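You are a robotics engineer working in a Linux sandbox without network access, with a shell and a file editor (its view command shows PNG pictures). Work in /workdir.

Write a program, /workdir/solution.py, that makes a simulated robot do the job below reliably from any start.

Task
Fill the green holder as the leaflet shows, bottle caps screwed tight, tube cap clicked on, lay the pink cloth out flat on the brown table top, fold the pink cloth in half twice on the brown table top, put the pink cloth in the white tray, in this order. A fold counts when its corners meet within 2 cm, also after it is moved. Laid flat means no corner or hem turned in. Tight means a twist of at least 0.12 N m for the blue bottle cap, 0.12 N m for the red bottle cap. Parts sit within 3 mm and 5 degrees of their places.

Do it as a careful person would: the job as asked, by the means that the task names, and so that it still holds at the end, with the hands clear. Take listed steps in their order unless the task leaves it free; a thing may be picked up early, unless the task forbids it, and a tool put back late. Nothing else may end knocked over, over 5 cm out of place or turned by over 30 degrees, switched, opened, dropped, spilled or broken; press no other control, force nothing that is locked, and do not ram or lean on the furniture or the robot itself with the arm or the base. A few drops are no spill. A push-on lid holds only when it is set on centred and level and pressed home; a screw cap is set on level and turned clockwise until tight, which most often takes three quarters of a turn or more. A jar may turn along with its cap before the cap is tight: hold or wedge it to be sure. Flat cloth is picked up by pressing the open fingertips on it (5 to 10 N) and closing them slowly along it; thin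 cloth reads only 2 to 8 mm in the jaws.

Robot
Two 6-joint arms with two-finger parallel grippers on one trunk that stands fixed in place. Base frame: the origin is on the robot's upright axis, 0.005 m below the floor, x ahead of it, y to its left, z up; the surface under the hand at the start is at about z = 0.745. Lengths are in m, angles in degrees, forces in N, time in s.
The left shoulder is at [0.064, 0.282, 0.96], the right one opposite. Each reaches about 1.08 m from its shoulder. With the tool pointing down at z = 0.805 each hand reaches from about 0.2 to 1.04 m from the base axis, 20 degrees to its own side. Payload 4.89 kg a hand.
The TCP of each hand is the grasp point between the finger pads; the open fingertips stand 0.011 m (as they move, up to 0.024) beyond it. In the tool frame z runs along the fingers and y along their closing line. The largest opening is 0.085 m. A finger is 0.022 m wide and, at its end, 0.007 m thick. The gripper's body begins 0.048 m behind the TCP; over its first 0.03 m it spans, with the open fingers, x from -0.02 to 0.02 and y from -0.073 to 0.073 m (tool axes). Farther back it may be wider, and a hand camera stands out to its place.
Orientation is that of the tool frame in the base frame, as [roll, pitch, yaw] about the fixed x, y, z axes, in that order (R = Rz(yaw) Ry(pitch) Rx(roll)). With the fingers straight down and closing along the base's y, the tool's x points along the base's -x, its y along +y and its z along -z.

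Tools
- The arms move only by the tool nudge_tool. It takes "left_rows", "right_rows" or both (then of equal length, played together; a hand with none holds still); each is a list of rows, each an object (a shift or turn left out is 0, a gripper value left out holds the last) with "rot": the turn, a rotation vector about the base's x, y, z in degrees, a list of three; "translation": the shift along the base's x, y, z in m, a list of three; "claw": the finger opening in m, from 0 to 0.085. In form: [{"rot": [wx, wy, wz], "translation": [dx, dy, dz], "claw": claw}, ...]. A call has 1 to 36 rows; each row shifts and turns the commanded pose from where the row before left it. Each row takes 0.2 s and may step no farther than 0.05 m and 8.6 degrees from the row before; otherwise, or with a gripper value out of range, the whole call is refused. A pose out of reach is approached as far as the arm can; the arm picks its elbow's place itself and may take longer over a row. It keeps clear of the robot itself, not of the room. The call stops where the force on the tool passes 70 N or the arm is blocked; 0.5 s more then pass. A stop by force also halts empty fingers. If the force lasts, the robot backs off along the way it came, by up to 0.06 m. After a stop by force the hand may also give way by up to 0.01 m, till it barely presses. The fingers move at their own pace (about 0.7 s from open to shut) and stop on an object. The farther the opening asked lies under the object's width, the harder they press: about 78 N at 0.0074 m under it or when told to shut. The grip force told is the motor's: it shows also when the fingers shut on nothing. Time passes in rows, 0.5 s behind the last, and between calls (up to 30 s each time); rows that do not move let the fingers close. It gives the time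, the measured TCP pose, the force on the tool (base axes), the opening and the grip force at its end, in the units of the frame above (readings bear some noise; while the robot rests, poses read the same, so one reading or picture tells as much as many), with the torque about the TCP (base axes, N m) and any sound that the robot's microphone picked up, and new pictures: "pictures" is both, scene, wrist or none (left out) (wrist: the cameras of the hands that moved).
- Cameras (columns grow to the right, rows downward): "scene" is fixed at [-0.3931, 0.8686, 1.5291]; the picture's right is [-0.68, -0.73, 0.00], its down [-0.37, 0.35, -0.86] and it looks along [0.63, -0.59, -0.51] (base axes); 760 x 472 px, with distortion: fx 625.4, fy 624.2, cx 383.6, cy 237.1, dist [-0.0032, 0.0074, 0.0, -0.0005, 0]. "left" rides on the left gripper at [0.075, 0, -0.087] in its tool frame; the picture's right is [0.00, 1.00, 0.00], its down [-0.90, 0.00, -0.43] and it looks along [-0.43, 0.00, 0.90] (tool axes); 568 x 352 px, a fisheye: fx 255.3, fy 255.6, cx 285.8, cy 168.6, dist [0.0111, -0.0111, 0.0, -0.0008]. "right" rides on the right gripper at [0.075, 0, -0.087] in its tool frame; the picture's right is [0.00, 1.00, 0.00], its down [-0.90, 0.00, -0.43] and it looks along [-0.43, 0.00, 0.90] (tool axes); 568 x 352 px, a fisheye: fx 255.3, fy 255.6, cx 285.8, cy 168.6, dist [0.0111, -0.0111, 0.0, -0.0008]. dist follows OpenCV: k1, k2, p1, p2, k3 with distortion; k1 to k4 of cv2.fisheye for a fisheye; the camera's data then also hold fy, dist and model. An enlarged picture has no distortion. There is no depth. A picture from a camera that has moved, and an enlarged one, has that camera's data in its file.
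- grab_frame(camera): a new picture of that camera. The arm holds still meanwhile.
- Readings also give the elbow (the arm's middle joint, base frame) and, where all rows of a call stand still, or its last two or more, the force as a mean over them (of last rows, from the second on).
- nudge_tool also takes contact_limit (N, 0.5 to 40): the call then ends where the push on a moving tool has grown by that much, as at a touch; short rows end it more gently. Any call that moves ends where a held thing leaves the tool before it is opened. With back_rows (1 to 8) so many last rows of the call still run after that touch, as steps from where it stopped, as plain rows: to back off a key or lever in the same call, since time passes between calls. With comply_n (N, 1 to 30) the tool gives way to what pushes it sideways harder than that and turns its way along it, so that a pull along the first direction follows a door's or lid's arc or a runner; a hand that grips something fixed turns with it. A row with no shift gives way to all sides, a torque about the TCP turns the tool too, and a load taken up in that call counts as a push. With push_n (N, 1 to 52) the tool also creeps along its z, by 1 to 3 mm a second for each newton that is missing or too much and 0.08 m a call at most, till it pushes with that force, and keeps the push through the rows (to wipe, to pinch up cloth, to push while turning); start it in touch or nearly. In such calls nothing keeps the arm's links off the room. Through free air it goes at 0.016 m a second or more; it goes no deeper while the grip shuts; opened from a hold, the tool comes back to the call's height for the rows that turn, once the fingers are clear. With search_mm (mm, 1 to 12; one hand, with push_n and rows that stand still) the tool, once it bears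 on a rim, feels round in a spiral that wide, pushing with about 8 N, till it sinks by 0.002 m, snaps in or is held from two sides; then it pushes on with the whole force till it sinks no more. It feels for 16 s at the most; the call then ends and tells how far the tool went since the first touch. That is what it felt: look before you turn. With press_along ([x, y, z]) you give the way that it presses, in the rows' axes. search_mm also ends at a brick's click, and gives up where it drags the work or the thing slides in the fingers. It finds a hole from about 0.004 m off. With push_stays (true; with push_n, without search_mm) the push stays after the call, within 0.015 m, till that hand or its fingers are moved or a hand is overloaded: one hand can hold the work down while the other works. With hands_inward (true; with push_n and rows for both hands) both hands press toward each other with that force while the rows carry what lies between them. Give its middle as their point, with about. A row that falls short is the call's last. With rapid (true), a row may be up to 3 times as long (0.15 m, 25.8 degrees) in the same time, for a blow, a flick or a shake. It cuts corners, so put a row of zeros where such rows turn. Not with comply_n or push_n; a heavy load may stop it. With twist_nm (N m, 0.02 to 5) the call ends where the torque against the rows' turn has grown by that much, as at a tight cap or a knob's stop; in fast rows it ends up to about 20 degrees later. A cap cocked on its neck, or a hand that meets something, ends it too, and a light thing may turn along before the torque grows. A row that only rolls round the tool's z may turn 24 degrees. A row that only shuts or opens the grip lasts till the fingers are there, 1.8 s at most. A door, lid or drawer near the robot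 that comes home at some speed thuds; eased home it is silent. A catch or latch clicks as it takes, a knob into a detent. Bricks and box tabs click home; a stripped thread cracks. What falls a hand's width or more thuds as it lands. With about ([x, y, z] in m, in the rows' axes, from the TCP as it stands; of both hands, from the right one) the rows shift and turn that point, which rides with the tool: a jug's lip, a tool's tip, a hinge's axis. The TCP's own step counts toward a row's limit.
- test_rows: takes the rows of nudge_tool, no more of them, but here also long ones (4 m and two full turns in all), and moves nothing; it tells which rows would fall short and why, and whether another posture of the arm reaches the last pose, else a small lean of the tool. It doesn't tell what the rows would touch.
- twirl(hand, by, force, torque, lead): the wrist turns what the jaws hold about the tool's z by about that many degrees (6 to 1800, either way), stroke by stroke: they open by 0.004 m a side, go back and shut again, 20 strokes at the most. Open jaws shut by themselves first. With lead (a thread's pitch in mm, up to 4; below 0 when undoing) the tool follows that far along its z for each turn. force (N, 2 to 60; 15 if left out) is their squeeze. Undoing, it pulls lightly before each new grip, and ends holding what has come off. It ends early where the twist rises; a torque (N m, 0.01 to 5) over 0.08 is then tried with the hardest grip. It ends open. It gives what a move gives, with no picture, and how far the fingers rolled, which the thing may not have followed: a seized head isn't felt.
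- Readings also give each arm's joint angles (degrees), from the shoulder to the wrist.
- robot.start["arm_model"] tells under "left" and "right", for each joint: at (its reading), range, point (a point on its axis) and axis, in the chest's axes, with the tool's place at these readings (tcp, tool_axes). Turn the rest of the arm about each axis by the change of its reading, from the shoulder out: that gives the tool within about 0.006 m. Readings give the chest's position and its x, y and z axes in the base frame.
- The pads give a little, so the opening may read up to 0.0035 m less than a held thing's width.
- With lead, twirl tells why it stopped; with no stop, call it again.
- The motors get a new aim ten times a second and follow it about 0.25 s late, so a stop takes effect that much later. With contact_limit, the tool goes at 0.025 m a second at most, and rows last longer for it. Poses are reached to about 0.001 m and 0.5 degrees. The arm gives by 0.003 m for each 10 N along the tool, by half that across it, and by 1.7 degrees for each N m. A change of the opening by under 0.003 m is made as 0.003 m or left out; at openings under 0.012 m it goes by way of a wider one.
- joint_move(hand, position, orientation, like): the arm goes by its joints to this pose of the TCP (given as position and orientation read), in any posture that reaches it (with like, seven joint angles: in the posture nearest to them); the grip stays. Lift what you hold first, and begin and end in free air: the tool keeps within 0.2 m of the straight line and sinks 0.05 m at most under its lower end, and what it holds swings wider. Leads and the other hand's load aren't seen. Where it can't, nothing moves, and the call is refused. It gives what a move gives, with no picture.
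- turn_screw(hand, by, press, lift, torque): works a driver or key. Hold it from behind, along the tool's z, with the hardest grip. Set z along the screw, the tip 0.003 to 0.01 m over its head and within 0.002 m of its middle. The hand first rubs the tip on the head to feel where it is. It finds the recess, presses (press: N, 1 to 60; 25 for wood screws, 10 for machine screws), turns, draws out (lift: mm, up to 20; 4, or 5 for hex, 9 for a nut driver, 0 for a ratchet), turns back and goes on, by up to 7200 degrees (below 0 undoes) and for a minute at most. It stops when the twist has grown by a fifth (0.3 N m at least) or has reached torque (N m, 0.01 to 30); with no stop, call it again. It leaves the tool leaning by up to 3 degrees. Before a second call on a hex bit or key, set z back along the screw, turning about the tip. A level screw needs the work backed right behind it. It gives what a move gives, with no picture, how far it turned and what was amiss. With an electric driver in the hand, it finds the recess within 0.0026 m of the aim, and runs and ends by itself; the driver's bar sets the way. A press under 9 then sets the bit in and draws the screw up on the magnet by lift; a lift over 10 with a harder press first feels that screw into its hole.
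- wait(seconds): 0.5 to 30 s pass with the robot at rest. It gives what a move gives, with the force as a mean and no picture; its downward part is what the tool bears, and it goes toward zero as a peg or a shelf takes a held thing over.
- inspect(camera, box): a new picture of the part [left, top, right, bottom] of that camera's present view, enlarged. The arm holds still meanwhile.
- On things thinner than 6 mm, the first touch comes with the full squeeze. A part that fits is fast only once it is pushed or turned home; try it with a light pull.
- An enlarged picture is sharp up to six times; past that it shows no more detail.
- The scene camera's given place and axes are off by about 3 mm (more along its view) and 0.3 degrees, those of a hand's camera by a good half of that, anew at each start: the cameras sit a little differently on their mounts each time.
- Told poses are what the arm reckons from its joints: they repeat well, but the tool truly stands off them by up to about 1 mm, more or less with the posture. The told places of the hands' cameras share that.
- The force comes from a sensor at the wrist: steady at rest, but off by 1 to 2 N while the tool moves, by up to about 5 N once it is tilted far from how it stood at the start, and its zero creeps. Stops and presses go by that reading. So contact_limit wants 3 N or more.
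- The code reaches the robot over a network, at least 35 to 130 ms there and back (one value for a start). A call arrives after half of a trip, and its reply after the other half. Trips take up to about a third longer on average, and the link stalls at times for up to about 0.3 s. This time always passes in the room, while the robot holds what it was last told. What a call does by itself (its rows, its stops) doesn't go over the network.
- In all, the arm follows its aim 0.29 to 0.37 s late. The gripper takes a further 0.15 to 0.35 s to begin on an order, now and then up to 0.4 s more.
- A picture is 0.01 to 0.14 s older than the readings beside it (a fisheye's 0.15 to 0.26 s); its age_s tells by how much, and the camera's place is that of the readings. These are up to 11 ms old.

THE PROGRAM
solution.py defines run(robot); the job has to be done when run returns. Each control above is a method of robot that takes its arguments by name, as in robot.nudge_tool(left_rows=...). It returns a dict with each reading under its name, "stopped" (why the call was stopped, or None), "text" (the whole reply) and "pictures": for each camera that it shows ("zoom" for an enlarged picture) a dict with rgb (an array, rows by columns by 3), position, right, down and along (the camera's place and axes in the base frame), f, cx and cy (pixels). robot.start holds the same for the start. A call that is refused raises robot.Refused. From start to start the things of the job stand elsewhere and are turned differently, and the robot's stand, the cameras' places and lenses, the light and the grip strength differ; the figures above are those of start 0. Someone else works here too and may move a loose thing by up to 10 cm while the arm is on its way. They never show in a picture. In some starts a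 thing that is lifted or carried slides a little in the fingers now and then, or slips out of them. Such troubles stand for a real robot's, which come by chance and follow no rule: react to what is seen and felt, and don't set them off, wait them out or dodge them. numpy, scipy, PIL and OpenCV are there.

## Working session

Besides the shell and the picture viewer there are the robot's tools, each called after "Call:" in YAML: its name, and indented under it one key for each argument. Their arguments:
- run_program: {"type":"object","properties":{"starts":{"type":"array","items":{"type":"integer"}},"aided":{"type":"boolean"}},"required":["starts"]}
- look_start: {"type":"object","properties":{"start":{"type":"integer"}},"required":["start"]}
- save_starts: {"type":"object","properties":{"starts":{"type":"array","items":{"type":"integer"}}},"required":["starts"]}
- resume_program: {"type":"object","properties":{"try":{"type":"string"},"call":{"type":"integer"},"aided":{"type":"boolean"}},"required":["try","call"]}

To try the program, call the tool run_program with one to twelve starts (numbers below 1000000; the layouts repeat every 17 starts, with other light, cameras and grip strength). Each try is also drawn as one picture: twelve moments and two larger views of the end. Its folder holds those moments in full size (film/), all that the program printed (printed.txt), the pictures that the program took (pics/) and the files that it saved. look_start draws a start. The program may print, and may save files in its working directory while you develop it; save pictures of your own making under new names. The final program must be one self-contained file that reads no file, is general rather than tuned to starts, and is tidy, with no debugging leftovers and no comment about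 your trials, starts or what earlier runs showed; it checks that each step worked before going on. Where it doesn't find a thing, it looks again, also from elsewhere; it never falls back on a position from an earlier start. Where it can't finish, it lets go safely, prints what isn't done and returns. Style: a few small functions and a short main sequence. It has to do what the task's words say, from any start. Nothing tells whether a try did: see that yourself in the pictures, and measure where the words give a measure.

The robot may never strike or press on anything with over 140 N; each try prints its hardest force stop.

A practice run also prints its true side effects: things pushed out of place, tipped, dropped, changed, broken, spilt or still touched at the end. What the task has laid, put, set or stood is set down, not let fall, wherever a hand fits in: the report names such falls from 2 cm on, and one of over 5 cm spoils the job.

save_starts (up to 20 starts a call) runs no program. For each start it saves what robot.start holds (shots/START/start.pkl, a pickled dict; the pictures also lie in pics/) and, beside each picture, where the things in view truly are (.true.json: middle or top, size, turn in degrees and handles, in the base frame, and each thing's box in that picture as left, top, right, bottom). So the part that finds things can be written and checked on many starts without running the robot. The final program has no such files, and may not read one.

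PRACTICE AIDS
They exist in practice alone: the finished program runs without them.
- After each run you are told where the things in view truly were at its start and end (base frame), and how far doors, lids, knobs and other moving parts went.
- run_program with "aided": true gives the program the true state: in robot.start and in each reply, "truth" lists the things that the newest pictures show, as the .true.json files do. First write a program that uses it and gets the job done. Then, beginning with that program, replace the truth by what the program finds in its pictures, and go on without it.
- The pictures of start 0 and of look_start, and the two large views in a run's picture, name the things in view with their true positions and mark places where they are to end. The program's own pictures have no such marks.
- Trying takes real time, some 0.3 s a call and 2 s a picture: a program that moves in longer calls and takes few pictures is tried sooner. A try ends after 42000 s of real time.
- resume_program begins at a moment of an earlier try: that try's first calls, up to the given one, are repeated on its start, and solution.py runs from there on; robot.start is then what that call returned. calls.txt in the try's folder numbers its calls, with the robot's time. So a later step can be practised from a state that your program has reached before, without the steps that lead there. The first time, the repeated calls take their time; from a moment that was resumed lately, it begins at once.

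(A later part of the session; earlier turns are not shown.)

```bash
cd /workdir && wc -l src/*.py && cat src/80_fold.py && cat src/90_run.py
```

```text
  236 src/10_motion.py
   99 src/20_vision.py
  144 src/30_fit.py
  256 src/40_scene.py
  423 src/50_kit.py
   91 src/60_cloth.py
  249 src/70_spread.py
  166 src/80_fold.py
   16 src/90_run.py
 1680 total


# ---------------------------------------------------------------- folding the cloth and putting it away

HALF = SIDE / 2
OVERHANG = 0.014
BITE = 0.018
CLOSE = HALF / 2 - 0.02
# Where the first crease is laid: facing the tray, with its near end just over the table's edge.
CREASE = Pose([FRONT - OVERHANG + HALF - 0.003, -0.035, 0], turn(Z, 90))
# Ways of the fingertips, as (x, z, lean of the wrists toward -x): from the crease, the strip's far end, the tray's middle.
LAYING = ((0.17, 0.15, 12), (0.14, 0.12, 16), (0.03, 0.025, 32), (0, 0.012, 32))
DRAWING = ((-0.243, 0.115, 25), (-0.17, 0.115, 5), (-0.115, 0.085, -10))
FOLDING = ((-0.029, 0.045, -25), (-0.01, 0.027, -25))
INTO_TRAY = ((0.09, 0.175, 12), (0.09, 0.149, 12), (0.07, 0.119, 16), (-0.025, 0.031, 32), (-0.055, 0.018, 32))
# The same from the table's edge.
LIFTING = ((0.02, 0.05, 35), (0.08, 0.12, 20), (0.11, 0.175, 12))


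def tip_at(point, R):
    return Pose(point - R[:, 2] * fingertip(0), R)


def side_by_side(frames, half=CLOSE):
    """Ways for both hands, to either side of frames, with the jaws across x; close together they lean apart."""
    tools = {side: hand_down(Y, 90 * side, -9) if half < 0.08 else hand_down(Y, 90) for side in (1, -1)}
    return {hand: [frame @ tip_at(Y * side * half, tools[side].R) for frame in frames] for hand, side in zip(HANDS, tools)}


def leaning(frame, x, z, lean):
    return frame @ Pose([x, 0, z], turn(Y, -lean))


def both_reach(rig, frame, half=CLOSE):
    return all(rig.arm[hand].reaches(pose) for hand, (pose,) in side_by_side([frame], half).items())


def along(rig, frame, places, half=CLOSE):
    """Frames for hands side by side through places, with the wrists drawn back as far as their reach asks."""
    options = ([leaning(frame, x, z, each) for each in range(lean, 50, 3)] for x, z, lean in places)
    return [next((each for each in leant if both_reach(rig, each, half)), leant[-1]) for leant in options]


def let_go(rig, scene, opening, *away):
    """Open both hands, take them off the cloth by way of the given shifts, and park them."""
    rig.grip(HANDS, opening)
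    rig.follow({hand: [rig.pose(hand).shifted(by) for by in away] for hand in HANDS}, step=0.015)
    park(rig, scene, *HANDS)


def neat(scene, outline, longest, least):
    """The outline, if no layer sticks out of the rectangle that a fold should leave, and it fills that rectangle."""
    if np.any(outline.box(scene.table)[1] > longest) or outline.open < least:
        raise Trouble("the corners of the folded cloth do not meet")
    return outline


def first_fold(rig, scene, outline):
    """Lift the cloth by its middle line till both halves hang together, and lay them down."""
    left, right = (tips.mean(axis=0) for tips in outline.tips(scene.table).values())
    line, end = Pose((left + right) / 2, turn(Z, heading(left - right) - 90)), scene.table @ CREASE
    half = norm(left - right) / 2 - 0.024
    laying = along(rig, end, LAYING, half)
    turning = [line.shifted(Z * 0.16).toward(laying[0], share) for share in (0, 0.25, 0.5, 0.75)]
    ways = side_by_side([line] + turning + laying, half)
    pinch(rig, scene, gets_through(rig, scene, ways) and ways)
    draw(rig, ways, slice(1, 6), step=0.02, degrees=6, rest=2)
    draw(rig, ways, slice(6, None), step=0.02)
    let_go(rig, scene, 0.016, end.R @ (-0.038, 0, 0.003), end.R @ (-0.038, 0, 0.08))
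    return neat(scene, see_cloth(rig, scene), (0.309, 0.157), 0.465)


def take_at_edge(rig, scene, end, onward):
    """Pin all layers near their end with the upper fingers, ease them to the table's edge and shut the lower fingers there."""
    pinning = lambda lean, opening: leaning(end, BITE, 0.004, lean) @ Pose([-opening / 2, 0, fingertip(opening) - fingertip(0)])
    for lean in (45, 40, 35, 30):
        pin, slide = pinning(lean, PINCH), end.R[:, 0] * (FRONT + 0.001 - BITE - scene.table.inv()(end.p)[0])
        ways = side_by_side([pin, pin.shifted(slide)] + onward)
        if gets_through(rig, scene, ways):
            break
    else:
        raise Trouble("the hands cannot get at the table's edge")
    touch_down(rig, scene, ways, PINCH)
    rig.rows({hand: [{}] + [{"translation": (slide / 6).tolist()}] * 6 for hand in HANDS}, push_n=2, press_along=[0, 0, -1])
    openings = np.linspace(PINCH, 0.013, 7).tolist() + [0.0]
    closing = side_by_side([pinning(lean, each).shifted(Z * 0.002 * (each == 0)) for each in openings])
    rig.rows({hand: [{**row, "claw": claw} for row, claw in zip([{}] + rows_along(way), openings[1:] + [0.0])] + [{}] * 4
              for hand, way in closing.items()})
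    return {hand: way[2:] for hand, way in ways.items()}


def near_end(scene, outline):
    """A frame in the middle of the folded cloth's near end, lined up on its open side."""
    left, right = (scene.table.inv()(tips[0]) for tips in outline.tips(scene.table).values())
    return scene.table @ Pose([(left[0] + right[0]) / 2, left[1] - HALF / 2, 0])


def second_fold(rig, scene, outline):
    """Lift the strip's near end, draw its middle up to the table's edge, and lay that end on the far one."""
    tips = outline.tips(scene.table)
    edge = edge_by(scene, tips["left"][0])
    left, right = (edge.inv()(each)[:, 0] for each in tips.values())
    bite, far = PIN - (left[0] + right[0]) / 2, edge @ Pose(X * (HALF - OVERHANG))
    draw(rig, take_at_edge(rig, scene, edge, along(rig, far @ Pose(X * bite), DRAWING)), step=0.014, degrees=5, rest=1)
    seen = far.inv()(cloth_in(picture(rig, "left", ring(far(Y * HALF / 2), 0.06)), scene.z + 0.004).points)
    x, y, _ = seen[np.argmax(seen @ (1, 1, 0))]
    end = far @ Pose([x + (right[1] - left[1]) / 2 - bite, y - HALF / 2, 0])
    draw(rig, side_by_side(along(rig, end, FOLDING)), step=0.014, degrees=5)
    let_go(rig, scene, 0.05, Z * 0.06)
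    return neat(scene, see_cloth(rig, scene), (0.161, 0.165), 0.235)


def find_tray(rig, scene):
    for x, height in ((-0.17, 0.38), (-0.1, 0.5), (-0.22, 0.5)):
        view = look_down(rig, scene, "right", scene.table([x, TRAY_Y + 0.03, 0]), height, height * 0.8)
        for patch in outlines(view.mask("white"), 2000):
            frame, sides = Outline(view.on_plane(patch, scene.z + TRAY_RIM)).box(scene.table)
            if np.all(abs(sides - TRAY) < 0.025):
                return frame
    raise Trouble("the white tray was not found")


def slide_tray(rig, scene, to):
    """Take the tray by its near rim and slide it to a place."""
    hold = tip_at(np.array([0.003 - TRAY / 2, 0, 0.008]), hand_down(Y, -90).R)
    for _ in range(3):
        if norm(scene.tray.p - to.p) < 0.012:
            return
        rig.move("right", (scene.tray @ hold).shifted(Z * 0.05), claw=0.03)
        rig.move("right", scene.tray @ hold, step=0.006, contact_limit=6)
        rig.grip(["right"], 0.002)
        rig.move("right", to @ hold, step=0.012)
        rig.grip(["right"], 0.03)
        scene.tray = find_tray(rig, scene)


def put_away(rig, scene, outline):
    """Draw the tray within reach of both hands, lay the stack in it by its spine, and put the tray back."""
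    home = scene.tray = find_tray(rig, scene)
    places = [home.toward(scene.table @ Pose([-0.215, -0.21, 0]), share) for share in np.linspace(0, 1, 6)]
    try:
        slide_tray(rig, scene, next((each for each in places if both_reach(rig, leaning(each, 0.095, 0.175, 27))), places[-1]))
        spine = near_end(scene, outline)
        ways = take_at_edge(rig, scene, spine, along(rig, spine, LIFTING) + along(rig, scene.tray @ Pose(Y * 0.008), INTO_TRAY))
        draw(rig, ways, slice(4), step=0.02, degrees=6, rest=2)
        draw(rig, ways, slice(4, None), step=0.015)
        let_go(rig, scene, 0.016, scene.tray.R @ (-0.022, 0, 0.006), scene.tray.R @ (-0.024, 0, 0.08))
    finally:
        put_down(rig, scene)
        slide_tray(rig, scene, home)
    outline = neat(scene, see_cloth(rig, scene, "right", y=TRAY_Y), (0.165, 0.17), 0.225)
    if abs(scene.tray.inv()(outline.points)[:, :2]).max() > TRAY / 2:
        raise Trouble("the cloth is not inside the tray")


def fold_away(rig, scene):
    """Spread, fold and put away the cloth; what goes wrong on the way is begun again from the flat cloth."""
    scene.cloth = scene.cloth[:0]
    for _ in range(6):
        outline = spread_cloth(rig, scene)
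        try:
            return put_away(rig, scene, second_fold(rig, scene, first_fold(rig, scene, outline)))
        except Trouble as trouble:
            print("Trying again:", trouble)
            put_down(rig, scene)
    raise Trouble("the pink cloth does not lie folded in the tray")


# ---------------------------------------------------------------- the job

def run(robot):
    rig, scene = Rig(robot), None
    undone = ["fill the holder", "spread, fold and put away the cloth"]
    try:
        scene = find_scene(rig)
        for step in (fill_holder, fold_away):
            step(rig, scene)
            undone.pop(0)
    except (Trouble, robot.Refused) as trouble:
        print(f"Stopped, because {trouble}. Not done: {'; '.join(undone)}.")
    if scene:
        put_down(rig, scene)
```

```bash
cd /workdir && cat src/10_motion.py
```

```text
"""Fill the wiping-kit holder, then spread the pink cloth, fold it twice and lay it in the tray."""
import contextlib
import functools
import itertools
from dataclasses import dataclass

import cv2
import numpy as np
from scipy import ndimage
from scipy.optimize import least_squares, minimize
from scipy.spatial import ConvexHull, KDTree
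from scipy.spatial.transform import Rotation

HANDS = ("left", "right")
X, Y, Z = np.eye(3)
DOWN = np.diag([-1.0, 1.0, -1.0])
OPEN = 0.085


class Trouble(Exception):
    """A step did not work out."""


# ---------------------------------------------------------------- geometry

def unit(v):
    v = np.asarray(v, float)
    return v / np.maximum(np.linalg.norm(v, axis=-1, keepdims=True), 1e-12)


def norm(v):
    return np.linalg.norm(v, axis=-1)


def turn(axis, degrees):
    return Rotation.from_rotvec(unit(axis) * np.radians(degrees)).as_matrix()


def rotvec(matrix):
    return Rotation.from_matrix(matrix).as_rotvec(degrees=True)


def heading(v):
    return np.degrees(np.arctan2(v[1], v[0]))


def level(degrees):
    return np.array([np.cos(np.radians(degrees)), np.sin(np.radians(degrees)), 0.0])


def wrap(degrees, period=360):
    return (degrees + period / 2) % period - period / 2


def at_height(point, z):
    return np.array([point[0], point[1], z])


class Pose:
    """A rigid frame: position p and rotation matrix R."""

    def __init__(self, p=(0, 0, 0), R=None):
        self.p = np.array(p, float)
        self.R = np.eye(3) if R is None else np.array(R, float)

    def __matmul__(self, other):
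        return Pose(self(other.p), self.R @ other.R)

    def __call__(self, points):
        return np.asarray(points, float) @ self.R.T + self.p

    def inv(self):
        return Pose(-self.p @ self.R, self.R.T)

    def shifted(self, by):
        return Pose(self.p + by, self.R)

    def varied(self, step):
        """Shifted by step[:3] and turned about its origin by the rotation vector step[3:]."""
        return Pose(self.p + step[:3], Rotation.from_rotvec(step[3:]).as_matrix() @ self.R)

    def toward(self, other, share):
        spin = Rotation.from_matrix(other.R @ self.R.T).as_rotvec()
        return self.varied(np.r_[other.p - self.p, spin] * share)


def hand_down(point, camera_side, lean=0.0):
    """Fingers down at a point, the camera toward a heading; lean tips the wrist away from the camera."""
    return Pose(point, turn(Z, camera_side + 180) @ turn(Y, lean) @ DOWN)


# ---------------------------------------------------------------- arms

class Arm:
    """Closed-form reach and wrist roll of one arm, with the elbow up."""

    def __init__(self, model, chest):
        points, axes = np.array(model["point"]) + chest, np.array(model["axis"])
        gap = lambda a, b, axis: norm(np.cross(b - a, unit(axis)))
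        self.base = at_height(points[0], points[1][2])
        self.longest = gap(points[1], points[3], axes[1]) + gap(points[3], points[4], axes[1])
        self.offset = (points[5] - self.base) @ unit(axes[1])
        self.wrist = gap(points[5], points[6], axes[6])
        self.flange = gap(points[5], model["tcp"] + chest, axes[5])
        self.table = None

    def wrist_links(self, p, along):
        """The axis of the middle wrist joint, and the three wrist joints' places up to the forearm's end."""
        centre = p - self.flange * along
        out = centre - self.base
        across = level(heading(out) + 90 - np.degrees(np.arcsin(np.clip(self.offset / norm(out[:2]), -1, 1))))
        axis = np.cross(along, across)
        return axis, centre - np.cumsum([0 * Z, self.wrist * unit(axis), self.offset * across], axis=0)

    def wrist_points(self, pose):
        """Points all round the wrist's housings."""
        joints = self.wrist_links(pose.p, pose.R[:, 2])[1]
        line = np.linspace(joints[:-1], joints[1:], 5).reshape(-1, 1, 3)
        return (line + 0.062 * unit(list(itertools.product((-1, 0, 1), repeat=3)))).reshape(-1, 3)

    def roll(self, pose):
        back = -self.wrist_links(pose.p, pose.R[:, 2])[0]
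        return np.degrees(np.arctan2(np.cross(back, pose.R[:, 0]) @ pose.R[:, 2], back @ pose.R[:, 0]))

    def reaches(self, pose):
        """Whether the pose is in reach, with the wrist short of the wall at the table's right end."""
        axis, joints = self.wrist_links(pose.p, pose.R[:, 2])
        if self.table and self.table.inv()(joints)[:, 1].min() < -0.515:
            return False
        return 0.2 < norm(joints[2] - self.base) < self.longest - 0.006 and norm(axis) > 0.35 and abs(self.roll(pose)) < 171

    def within_reach(self, pose):
        """The pose, drawn toward the arm's base if it lies too far out."""
        for _ in range(3):
            excess = norm(self.wrist_links(pose.p, pose.R[:, 2])[1][2] - self.base) - self.longest + 0.004
            if excess > 0:
                pose = pose.shifted(unit(at_height(self.base - pose.p, 0)) * excess)
        return pose

    def between(self, start, end, share):
        """A pose on the way from start to end that keeps the wrist roll inside its range."""
        p = start.p + (end.p - start.p) * share
        along = unit(start.R[:, 2] * (1 - share) + end.R[:, 2] * share)
        roll = self.roll(start) * (1 - share) + self.roll(end) * share
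        x = turn(along, roll) @ -unit(self.wrist_links(p, along)[0])
        return Pose(p, np.c_[x, np.cross(along, x), along])


def resample(paths, step, degrees):
    """Spread rows evenly over dense paths (one per hand), so that no row is longer than asked."""
    lengths = [[max(norm(b.p - a.p) / step, norm(rotvec(b.R @ a.R.T)) / degrees)
                for a, b in zip(path, path[1:])] for path in paths.values()]
    run = np.r_[0, np.cumsum(np.max(lengths, axis=0) + 1e-9)]
    marks = np.interp(np.linspace(0, run[-1], int(np.ceil(run[-1])) + 1), run, np.arange(len(run)))
    index = np.minimum(marks.astype(int), len(run) - 2)
    return {hand: [path[i].toward(path[i + 1], mark - i) for i, mark in zip(index, marks)]
            for hand, path in paths.items()}


def rows_along(path):
    return [{"translation": (b.p - a.p).tolist(), "rot": rotvec(b.R @ a.R.T).tolist()} for a, b in zip(path, path[1:])]


class Rig:
    """The robot with its latest readings, and moves given as poses."""

    def __init__(self, robot):
        self.robot = robot
        self.reading = dict(robot.start)
        chest = np.array(robot.start["chest position"])
        self.arm = {hand: Arm(robot.start["arm_model"][hand], chest) for hand in HANDS}
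        self.mount, self.browns, self.heard = {hand: Pose() for hand in HANDS}, {}, ""

    def call(self, control, **arguments):
        reply = getattr(self.robot, control)(**arguments)
        self.reading.update(reply)
        self.heard += str(reply.get("heard", ""))
        return reply

    def pose(self, hand):
        angles = self.reading[hand + "_orientation"]
        return Pose(self.reading[hand + "_position"], Rotation.from_euler("xyz", angles, degrees=True).as_matrix())

    def width(self, hand):
        return self.reading[hand + "_gripper_width"]

    def force(self, hand):
        return np.array(self.reading[hand + "_wrist_force"])

    def rows(self, rows, **options):
        """Play rows for one or both hands; tells why they were stopped, or None."""
        for first in range(0, max(map(len, rows.values())), 36):
            part = {hand + "_rows": each[first:first + 36] for hand, each in rows.items()}
            reply = self.call("nudge_tool", **part, **options)
            if reply["stopped"] or "out of reach" in reply["text"]:
                return reply["stopped"] or "out of reach"
        return None

    def follow(self, paths, step=0.045, degrees=8.0, claw=None, rest=0, **options):
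        """Run the hands together through dense lists of poses, from where they stand."""
        paths = resample({hand: [self.pose(hand)] + list(path) for hand, path in paths.items()}, step, degrees)
        rows = {hand: rows_along([start, *map(self.arm[hand].within_reach, way)]) + [{}] * rest
                for hand, (start, *way) in paths.items()}
        if claw is not None:
            for each in rows.values():
                each[0]["claw"] = float(min(claw, OPEN))
        return self.rows(rows, **options)

    def route(self, hand, *stops):
        legs = zip((self.pose(hand),) + stops, stops)
        return [self.arm[hand].between(a, b, share) for a, b in legs for share in np.linspace(0, 1, 13)[1:]]

    def move(self, hand, *stops, **options):
        return self.follow({hand: self.route(hand, *stops)}, **options)

    def move_both(self, stops, **options):
        return self.follow({hand: self.route(hand, *each) for hand, each in stops.items()}, **options)

    def shift(self, hand, by, **options):
        return self.follow({hand: [self.pose(hand).shifted(by)]}, **options)

    def can_move(self, stops):
        """Whether the arms would get through the poses, with arms and hands clear of each other."""
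        routes = {hand: self.route(hand, *each) for hand, each in stops.items()}
        pairs = zip(*(routes.get(hand, itertools.repeat(self.pose(hand))) for hand in HANDS))
        if min(hand_gap(left.inv() @ right) for left, right in pairs) < 0.006:
            return False
        skip = 4 if max(map(len, stops.values())) <= 12 else 6
        rows = {hand + "_rows": rows_along(([self.pose(hand)] + route)[::skip]) for hand, route in routes.items()}
        try:
            return "fall short" not in self.robot.test_rows(**rows)["text"]
        except self.robot.Refused:
            return False

    def grip(self, hands, width, **options):
        return self.rows({hand: [{"claw": float(np.clip(width, 0, OPEN))}] for hand in hands}, **options)
```

```bash
cd /workdir && cat src/60_cloth.py
```

```text
# ---------------------------------------------------------------- the cloth's outline

SIDE = 0.3


@dataclass
class Corner:
    """A pointed place of the outline, with the straight stretches that leave it."""
    index: int
    p: np.ndarray
    inward: np.ndarray
    angle: float
    blunt: float
    runs: tuple

    @property
    def flaw(self):
        return abs(self.angle - 85) / 12 + self.blunt / 0.006 + sum(20 / len(run) for run in self.runs)


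class Outline:
    """The cloth's edge as seen from above: anticlockwise points a millimetre apart."""

    def __init__(self, points):
        if np.sum(np.cross(points, np.roll(points, -1, axis=0))[:, 2]) < 0:
            points = points[::-1]
        loop = ndimage.gaussian_filter1d(points, 1.0, axis=0, mode="wrap")
        loop = np.r_[loop, loop[:1]]
        run = np.r_[0, np.cumsum(norm(np.diff(loop, axis=0)))]
        self.points = np.stack([np.interp(np.arange(0, run[-1], 0.001), run, axis) for axis in loop.T], axis=1)
        moments = cv2.moments(np.float32(self.points[:, :2] * 1000))
        self.open = moments["m00"] * 1e-6 / SIDE ** 2
        self.centre = np.r_[np.array([moments["m10"], moments["m01"]]) / moments["m00"] / 1000, points[0, 2]]
        self.corners = self.find_corners()

    def box(self, table):
        """The frame and the two side lengths of the tightest rectangle round it, turned least from the table's."""
        middle, _, angle = cv2.minAreaRect(np.float32(self.points[:, :2]))
        frame = Pose(at_height(middle, table.p[2]), turn(Z, wrap(angle - heading(table.R[:, 0]), 90)) @ table.R)
        return frame, np.ptp(frame.inv()(self.points), axis=0)[:2]

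    def tips(self, table):
        """The four outermost points, as [near, far] pairs for the left and for the right hand."""
        local = self.box(table)[0].inv()(self.points)
        return {hand: np.array([at_height(self.points[np.argmax(local @ (x, y, 0))], table.p[2]) for x in (-1, 1)])
                for hand, y in zip(HANDS, (1, -1))}

    def find_corners(self):
        ahead, behind = (unit(np.roll(self.points, n, axis=0) - self.points) for n in (-14, 14))
        bend = 180 - np.degrees(np.arctan2(np.cross(ahead, behind)[:, 2], np.sum(ahead * behind, axis=1))) % 360
        peaks = np.flatnonzero((bend > 40) & (bend == ndimage.maximum_filter1d(bend, 21, mode="wrap")))
        return sorted((self.corner_at(index) for index in peaks), key=lambda corner: corner.flaw)

    def corner_at(self, index):
        legs = [self.points[(index + way * np.arange(320)) % len(self.points)] for way in (1, -1)]
        ways = [unit(leg[18:26].mean(axis=0) - leg[4:12].mean(axis=0)) for leg in legs]
        feet = [leg[4:26].mean(axis=0) for leg in legs]
        along = np.linalg.lstsq(np.c_[ways[0], -ways[1]], feet[1] - feet[0], rcond=None)[0]
        blunt = norm(self.points - feet[0] - along[0] * ways[0]).min()
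        point = feet[0] + along[0] * ways[0] if blunt < 0.004 else self.points[index]
        angle = np.degrees(np.arccos(np.clip(ways[0] @ ways[1], -1, 1)))
        return Corner(index, point, unit(ways[0] + ways[1]), angle, blunt, tuple(straight_part(leg) for leg in legs))

    def whole_edges(self):
        """Pairs of square corners, anticlockwise, with a straight side of the cloth between them; the best first."""
        found = []
        for a, b in itertools.permutations([corner for corner in self.corners if 55 < corner.angle < 112], 2):
            side = np.roll(self.points, -a.index, axis=0)[:(b.index - a.index) % len(self.points)]
            bow, short = norm(np.cross(side - a.p, unit(b.p - a.p))).max(), SIDE - norm(b.p - a.p)
            if bow < 0.025 and -0.02 < short < 0.04:
                found.append((a.flaw + b.flaw + max(short, 0) / 0.015 + bow / 0.01, a, b))
        return [pair for _, *pair in sorted(found, key=lambda each: each[0])]


def straight_part(leg):
    """The start of a stretch of outline, up to its first kink or clear bend."""
    index = np.arange(16, len(leg) - 10)
    before, after = unit(leg[index] - leg[index - 10]), unit(leg[index + 10] - leg[index])
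    overall = unit(leg[index] - leg[0])
    ends = (np.sum(before * after, axis=1) < np.cos(np.radians(24))) | (np.sum(overall * after, axis=1) < np.cos(np.radians(32)))
    return leg[:index[ends.argmax()] + 5] if ends.any() else leg


def cloth_in(view, z):
    pink = cv2.morphologyEx(view.mask("pink").astype(np.uint8), cv2.MORPH_OPEN, np.ones((3, 3), np.uint8))
    found = outlines(pink, 400)
    if not found:
        raise Trouble("the pink cloth was not found")
    return Outline(view.on_plane(found[0], z + 0.002))
```

```bash
cd /workdir && cat src/70_spread.py
```

```text
# ---------------------------------------------------------------- handling the cloth

FRONT = -0.348
LANE = -0.02
PINCH = 0.04
INSET = 0.032
ROUNDS = 20
FLAT = 0.95
DIAGONAL = SIDE * 2 ** 0.5
# Ways of the fingertips, as (x, z) in the table's frame.
OVER_EDGE = ((-0.25, 0.31), (FRONT - 0.052, 0.3), (FRONT - 0.042, 0.05), (-0.2, 0.035))
TOWARD_ROBOT = ((-0.12, 0.32), (0.0, 0.31), (-0.02, 0.25), (-0.26, 0.04), (FRONT + 0.038, 0.004))


def at_least(pose, z):
    return pose.shifted(Z * max(0, z - pose.p[2]))


def apart(poses, by, up):
    """The hands' poses, lifted and drawn away from each other."""
    middle = np.mean([pose.p for pose in poses.values()], axis=0)
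    return {hand: pose.shifted(unit(at_height(pose.p - middle, 0)) * by + Z * up) for hand, pose in poses.items()}


def park(rig, scene, *hands):
    aside = {"left": 0.36, "right": -0.36}
    clear = apart({hand: at_least(rig.pose(hand), scene.z + 0.17) for hand in HANDS}, 0.06, 0)
    rig.move_both({hand: (clear[hand], hand_down(scene.table([-0.33, aside[hand], 0.25]), 180)) for hand in hands})


def look_down(rig, scene, hand, target, height, radius):
    rig.move(hand, at_least(rig.pose(hand), scene.z + 0.12), viewpoint(rig.arm[hand], target, height), claw=OPEN, rest=1)
    return picture(rig, hand, ring(target, radius))


def see_cloth(rig, scene, hand="left", whole=True, y=LANE):
    """The cloth's outline from above; from higher up if it does not show."""
    view = look_down(rig, scene, hand, scene.table([-0.16, y, 0]), 0.38, 0.25)
    with contextlib.suppress(Trouble):
        outline = cloth_in(view, scene.z)
        if not whole or view.holds(view.pixels(outline.points)).all():
            return outline
    return cloth_in(look_down(rig, scene, hand, scene.table([-0.16, y, 0]), 0.5, 0.45), scene.z)


def stance(rig, scene, hand, point, side):
    """The most upright pose with the fingertips at a point and the camera to a side, and what it costs."""
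    for lean in (0, 10, -10, 20, -20, 30, -30, 40, -40):
        pose = hand_down(point, side, lean)
        pose = pose.shifted(0.009 * abs(np.sin(np.radians(lean))) * Z - pose.R[:, 2] * fingertip(0))
        if rig.arm[hand].reaches(pose) and all(scene.clearance(pose(hand_points(each))) > 0.005 for each in (PINCH, 0)):
            return pose, abs(lean) + abs(rig.arm[hand].roll(pose)) / 20
    return None, np.inf


def courses(rig, scene, marks):
    """Poses for the hands through marks {hand: (fingertip point, heading of the pinched ridge)}; None if there are none."""
    options = {hand: [] for hand in marks[0]}
    for hand, flip in itertools.product(options, (0, 180)):
        poses, costs = zip(*(stance(rig, scene, hand, mark[hand][0], mark[hand][1] + flip) for mark in marks))
        if np.isfinite(sum(costs)):
            rolls = [rig.arm[hand].roll(pose) for pose in (rig.pose(hand),) * holds_cloth(rig, hand) + poses]
            options[hand] += [(np.mean(costs), poses)] * bool(np.all(abs(np.diff(rolls)) < 160))
    for choice in sorted(itertools.product(*options.values()), key=lambda choice: sum(cost for cost, _ in choice)):
        ways = {hand: poses for hand, (_, poses) in zip(options, choice)}
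        if gets_through(rig, scene, ways):
            return ways
    return None


def approach(rig, scene, ways):
    """The stops by which the empty hands come to hover where their ways begin: they line up before they close in."""
    poses = {hand: way[0] for hand, way in ways.items()}
    return {hand: (rig.pose(hand),) * 4 if holds_cloth(rig, hand) else
            (at_least(rig.pose(hand), scene.z + 0.12), rig.arm[hand].within_reach(wide), pose.shifted(Z * 0.08), pose.shifted(Z * 0.03))
            for (hand, pose), wide in zip(poses.items(), apart(poses, max(0, 0.11 - spacing(poses) / 2), 0.13).values())}


def spacing(poses):
    return norm(np.ptp([pose.p for pose in poses.values()], axis=0))


def gets_through(rig, scene, ways):
    return rig.can_move({hand: (*stops, *ways[hand]) for hand, stops in approach(rig, scene, ways).items()})


def holds_cloth(rig, *hands):
    return all(0.0007 < rig.width(hand) < 0.014 for hand in hands)


def touch_down(rig, scene, ways, opening):
    """Bring the empty hands down to where their ways begin; tells which hands these are."""
    if not ways:
        raise Trouble("the hands cannot get at the cloth")
    poses = {hand: way[0] for hand, way in ways.items() if not holds_cloth(rig, hand)}
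    if rig.move_both({hand: stops for hand, stops in approach(rig, scene, ways).items() if hand in poses}, claw=opening):
        raise Trouble("the hands were stopped on their way to the cloth")
    rig.follow({hand: [pose.shifted(Z * 0.001)] for hand, pose in poses.items()}, step=0.005, contact_limit=8)
    return list(poses)


def pinch(rig, scene, ways, inward=None):
    """Press the open fingertips on the cloth, shut them along it and lift it a little; a hand that misses goes inward."""
    for _ in range(3 if inward else 1):
        hands = touch_down(rig, scene, ways, PINCH)
        closing = [{}] * 3 + [{"claw": PINCH * share} for share in (3 / 4, 2 / 4, 1 / 4, 0)] + [{}] * 3
        rig.rows({hand: closing for hand in hands}, push_n=7)
        rig.follow({hand: [rig.pose(hand).shifted(Z * 0.015)] for hand in hands}, step=0.01, claw=0)
        if holds_cloth(rig, *ways):
            return
        ways = inward and {hand: [way[0].shifted(inward[hand] * 0.01), *way[1:]] for hand, way in ways.items()}
    raise Trouble("the cloth was not caught")


def draw(rig, ways, part=slice(None), **options):
    """Take the pinched cloth along a part of the ways."""
    stopped = rig.move_both({hand: way[part] for hand, way in ways.items()}, **options)
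    if not holds_cloth(rig, *ways):
        raise Trouble("the cloth has slipped out")
    if stopped and "contact_limit" not in options:
        raise Trouble("the hands were stopped: " + stopped)


def smooth_off(rig, scene, *hands):
    """Open the fingers while they press on the cloth, so that they spread the pinched ridge again."""
    rig.rows({hand: [{}] * 2 + [{"claw": (PINCH + 0.005) * share} for share in (1 / 3, 2 / 3, 1)] for hand in hands}, push_n=5)
    rig.follow({hand: [at_least(rig.pose(hand), scene.z + 0.09)] for hand in hands}, step=0.02)


def put_down(rig, scene):
    """Let down what a hand still holds of the cloth, on the free part of the table, and take the hands away."""
    for last, hand in enumerate(sorted(HANDS, key=lambda hand: holds_cloth(rig, hand))):
        if last and holds_cloth(rig, hand):
            way = [hand_down(scene.table(place), 180) for place in ((-0.19, 0.06, 0.33), (-0.17, -0.1, 0.045))]
            rig.move(hand, at_least(rig.pose(hand), scene.z + 0.15), *way, step=0.03)
        rig.grip([hand], PINCH)
        park(rig, scene, hand)


def abreast(scene, x, y, z, span, ridges, yaw=0.0):
    """A mark for both hands side by side, at a place in the table's frame."""
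    frame = scene.table @ Pose([x, y, z], turn(Z, yaw))
    return {hand: (frame(Y * sign * span / 2), heading(frame.R[:, 0]) - sign * ridges) for hand, sign in zip(HANDS, (1, -1))}


def lay_out(rig, scene, grasp, ridges, places, span, y=LANE):
    """Lift the cloth by two points, pull it taut between them and draw it through places onto the table."""
    left, right = (scene.table.inv()(grasp[hand][0]) for hand in HANDS)
    slack, (x, z) = min(norm(left - right), span) - 0.035, places[0]
    marks = [grasp, abreast(scene, *((left + right)[:2] / 4 + (x / 2, y / 2)), 0.17, slack, ridges, wrap(heading(left - right) - 90) / 2),
             abreast(scene, x, y, z, slack, ridges)] + [abreast(scene, x, y, z, span, ridges) for x, z in places]
    ways = courses(rig, scene, marks)
    pinch(rig, scene, ways, {hand: level(ridge) for hand, (_, ridge) in grasp.items()})
    draw(rig, ways, slice(1, 3))
    draw(rig, ways, slice(3, 4), step=0.004, contact_limit=4)
    short = {hand: rig.pose(hand).p - way[3].p + unit(way[2].p - way[3].p) * 0.001 for hand, way in ways.items()}
    draw(rig, {hand: [pose.shifted(short[hand]) for pose in way] for hand, way in ways.items()}, slice(4, None), step=0.03)


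def at_corner(corner):
    return corner.p + corner.inward * INSET, heading(corner.inward)


def lay_by_edge(rig, scene, a, b):
    """Lay the cloth out by the corners of one side: up over the table's edge, or toward the robot."""
    if unit(b.p - a.p) @ scene.table.R[:, 1] > -0.3:
        lay_out(rig, scene, {"left": at_corner(b), "right": at_corner(a)}, 135, OVER_EDGE + ((-0.045, 0.004),), SIDE - 0.015)
    else:
        lay_out(rig, scene, {"left": at_corner(a), "right": at_corner(b)}, 45, TOWARD_ROBOT, SIDE - 0.015)
    smooth_off(rig, scene, *HANDS)


def trail(rig, scene, outline):
    """Hang the cloth from the right hand by a corner, and trail it sideways onto the table."""
    park(rig, scene, "left")
    along = heading(scene.table.R[:, 1])
    for corner in outline.corners:
        point, ridge = at_corner(corner)
        marks = [(point, ridge), (at_height(point, scene.z + 0.15), along + wrap(ridge - along) / 2),
                 (scene.table([-0.21, 0.07, 0.44]), along), (scene.table([-0.18, -0.35, 0.04]), along)]
        ways = courses(rig, scene, [{"right": mark} for mark in marks])
        if ways:
            break
    pinch(rig, scene, ways, {"right": corner.inward})
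    draw(rig, ways, slice(1, 3))
    rig.rows({"right": [{"translation": [0, 0, dz]} for dz in (-0.06, 0.06) * 2] + [{}] * 3}, rapid=True)
    draw(rig, ways, slice(3, 4), step=0.03)


def shake_out(rig, scene, outline):
    """Keep one corner in the right hand, and find the next one by way of a smooth triangle."""
    trail(rig, scene, outline)
    held = lambda: (rig.pose("right")(Z * fingertip(0)), heading(scene.table.R[:, 1]))
    tip = max(see_cloth(rig, scene, whole=False).corners, key=lambda corner: norm(corner.p - held()[0]))
    run = max(tip.runs, key=len)
    point = run[min(len(run) - 15, 60)]
    inward = unit(at_height(held()[0] - point, 0))
    grasp = {"left": (point + inward * INSET, heading(inward)), "right": held()}
    lay_out(rig, scene, grasp, 90, OVER_EDGE + ((-0.06, 0.035),), 0.38, LANE - 0.05)
    smooth_off(rig, scene, "left")
    corners = [corner for corner in see_cloth(rig, scene, whole=False).corners if 0.235 < norm(corner.p - held()[0]) < 0.31]
    if not corners:
        raise Trouble("the next corner of the cloth does not show")
    corner = min(corners, key=lambda corner: corner.p @ scene.table.R[:, 0] + 0.01 * corner.flaw)
    lay_out(rig, scene, {"left": at_corner(corner), "right": held()}, 45, TOWARD_ROBOT, SIDE - 0.015)
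    smooth_off(rig, scene, *HANDS)


def diagonals(tips):
    """Both diagonals as (left end, right end), the shorter one first."""
    return sorted(zip(tips["left"], tips["right"][::-1]), key=lambda ends: norm(ends[0] - ends[1]))


def stretch(rig, scene, left, right):
    """Press two opposite corners with the shut fingertips and draw them apart, which smooths and squares the cloth."""
    outward = {"left": unit(left - right), "right": unit(right - left)}
    spots = {hand: end - outward[hand] * 0.024 for hand, end in zip(HANDS, (left, right))}
    touch_down(rig, scene, courses(rig, scene, [{hand: (spot, heading(spot - rig.arm[hand].base)) for hand, spot in spots.items()}]), 0)
    each = (DIAGONAL + 0.004 - norm(left - right)) / 2
    rig.rows({hand: [{}] * 2 + [{"translation": (outward[hand] * each / 4).tolist()}] * 4 for hand in HANDS},
             push_n=5, press_along=[0, 0, -1])
    rig.follow({hand: [at_least(rig.pose(hand), scene.z + 0.09)] for hand in HANDS}, step=0.02)


def spread_cloth(rig, scene):
    """Lay the cloth out till its whole square shows."""
    reached = 0.0
    for attempt in range(ROUNDS):
        park(rig, scene, "right")
        outline = see_cloth(rig, scene)
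        edges = outline.whole_edges() if outline.open > min(reached + 0.05, 0.75) else []
        short, long = diagonals(outline.tips(scene.table))
        skew = norm(np.subtract(*long)) - norm(np.subtract(*short))
        if len(edges) >= 4 and outline.open > FLAT - 0.0015 * attempt and skew < 0.007 + 0.0003 * attempt:
            return outline
        reached = outline.open if edges else 0.0
        try:
            if len(edges) >= 4 and outline.open > 0.84:
                stretch(rig, scene, *short)
            elif edges:
                lay_by_edge(rig, scene, *edges[0])
            else:
                shake_out(rig, scene, outline)
        except Trouble as trouble:
            print("Trying again:", trouble)
            put_down(rig, scene)
    raise Trouble("the pink cloth does not lie flat")
```

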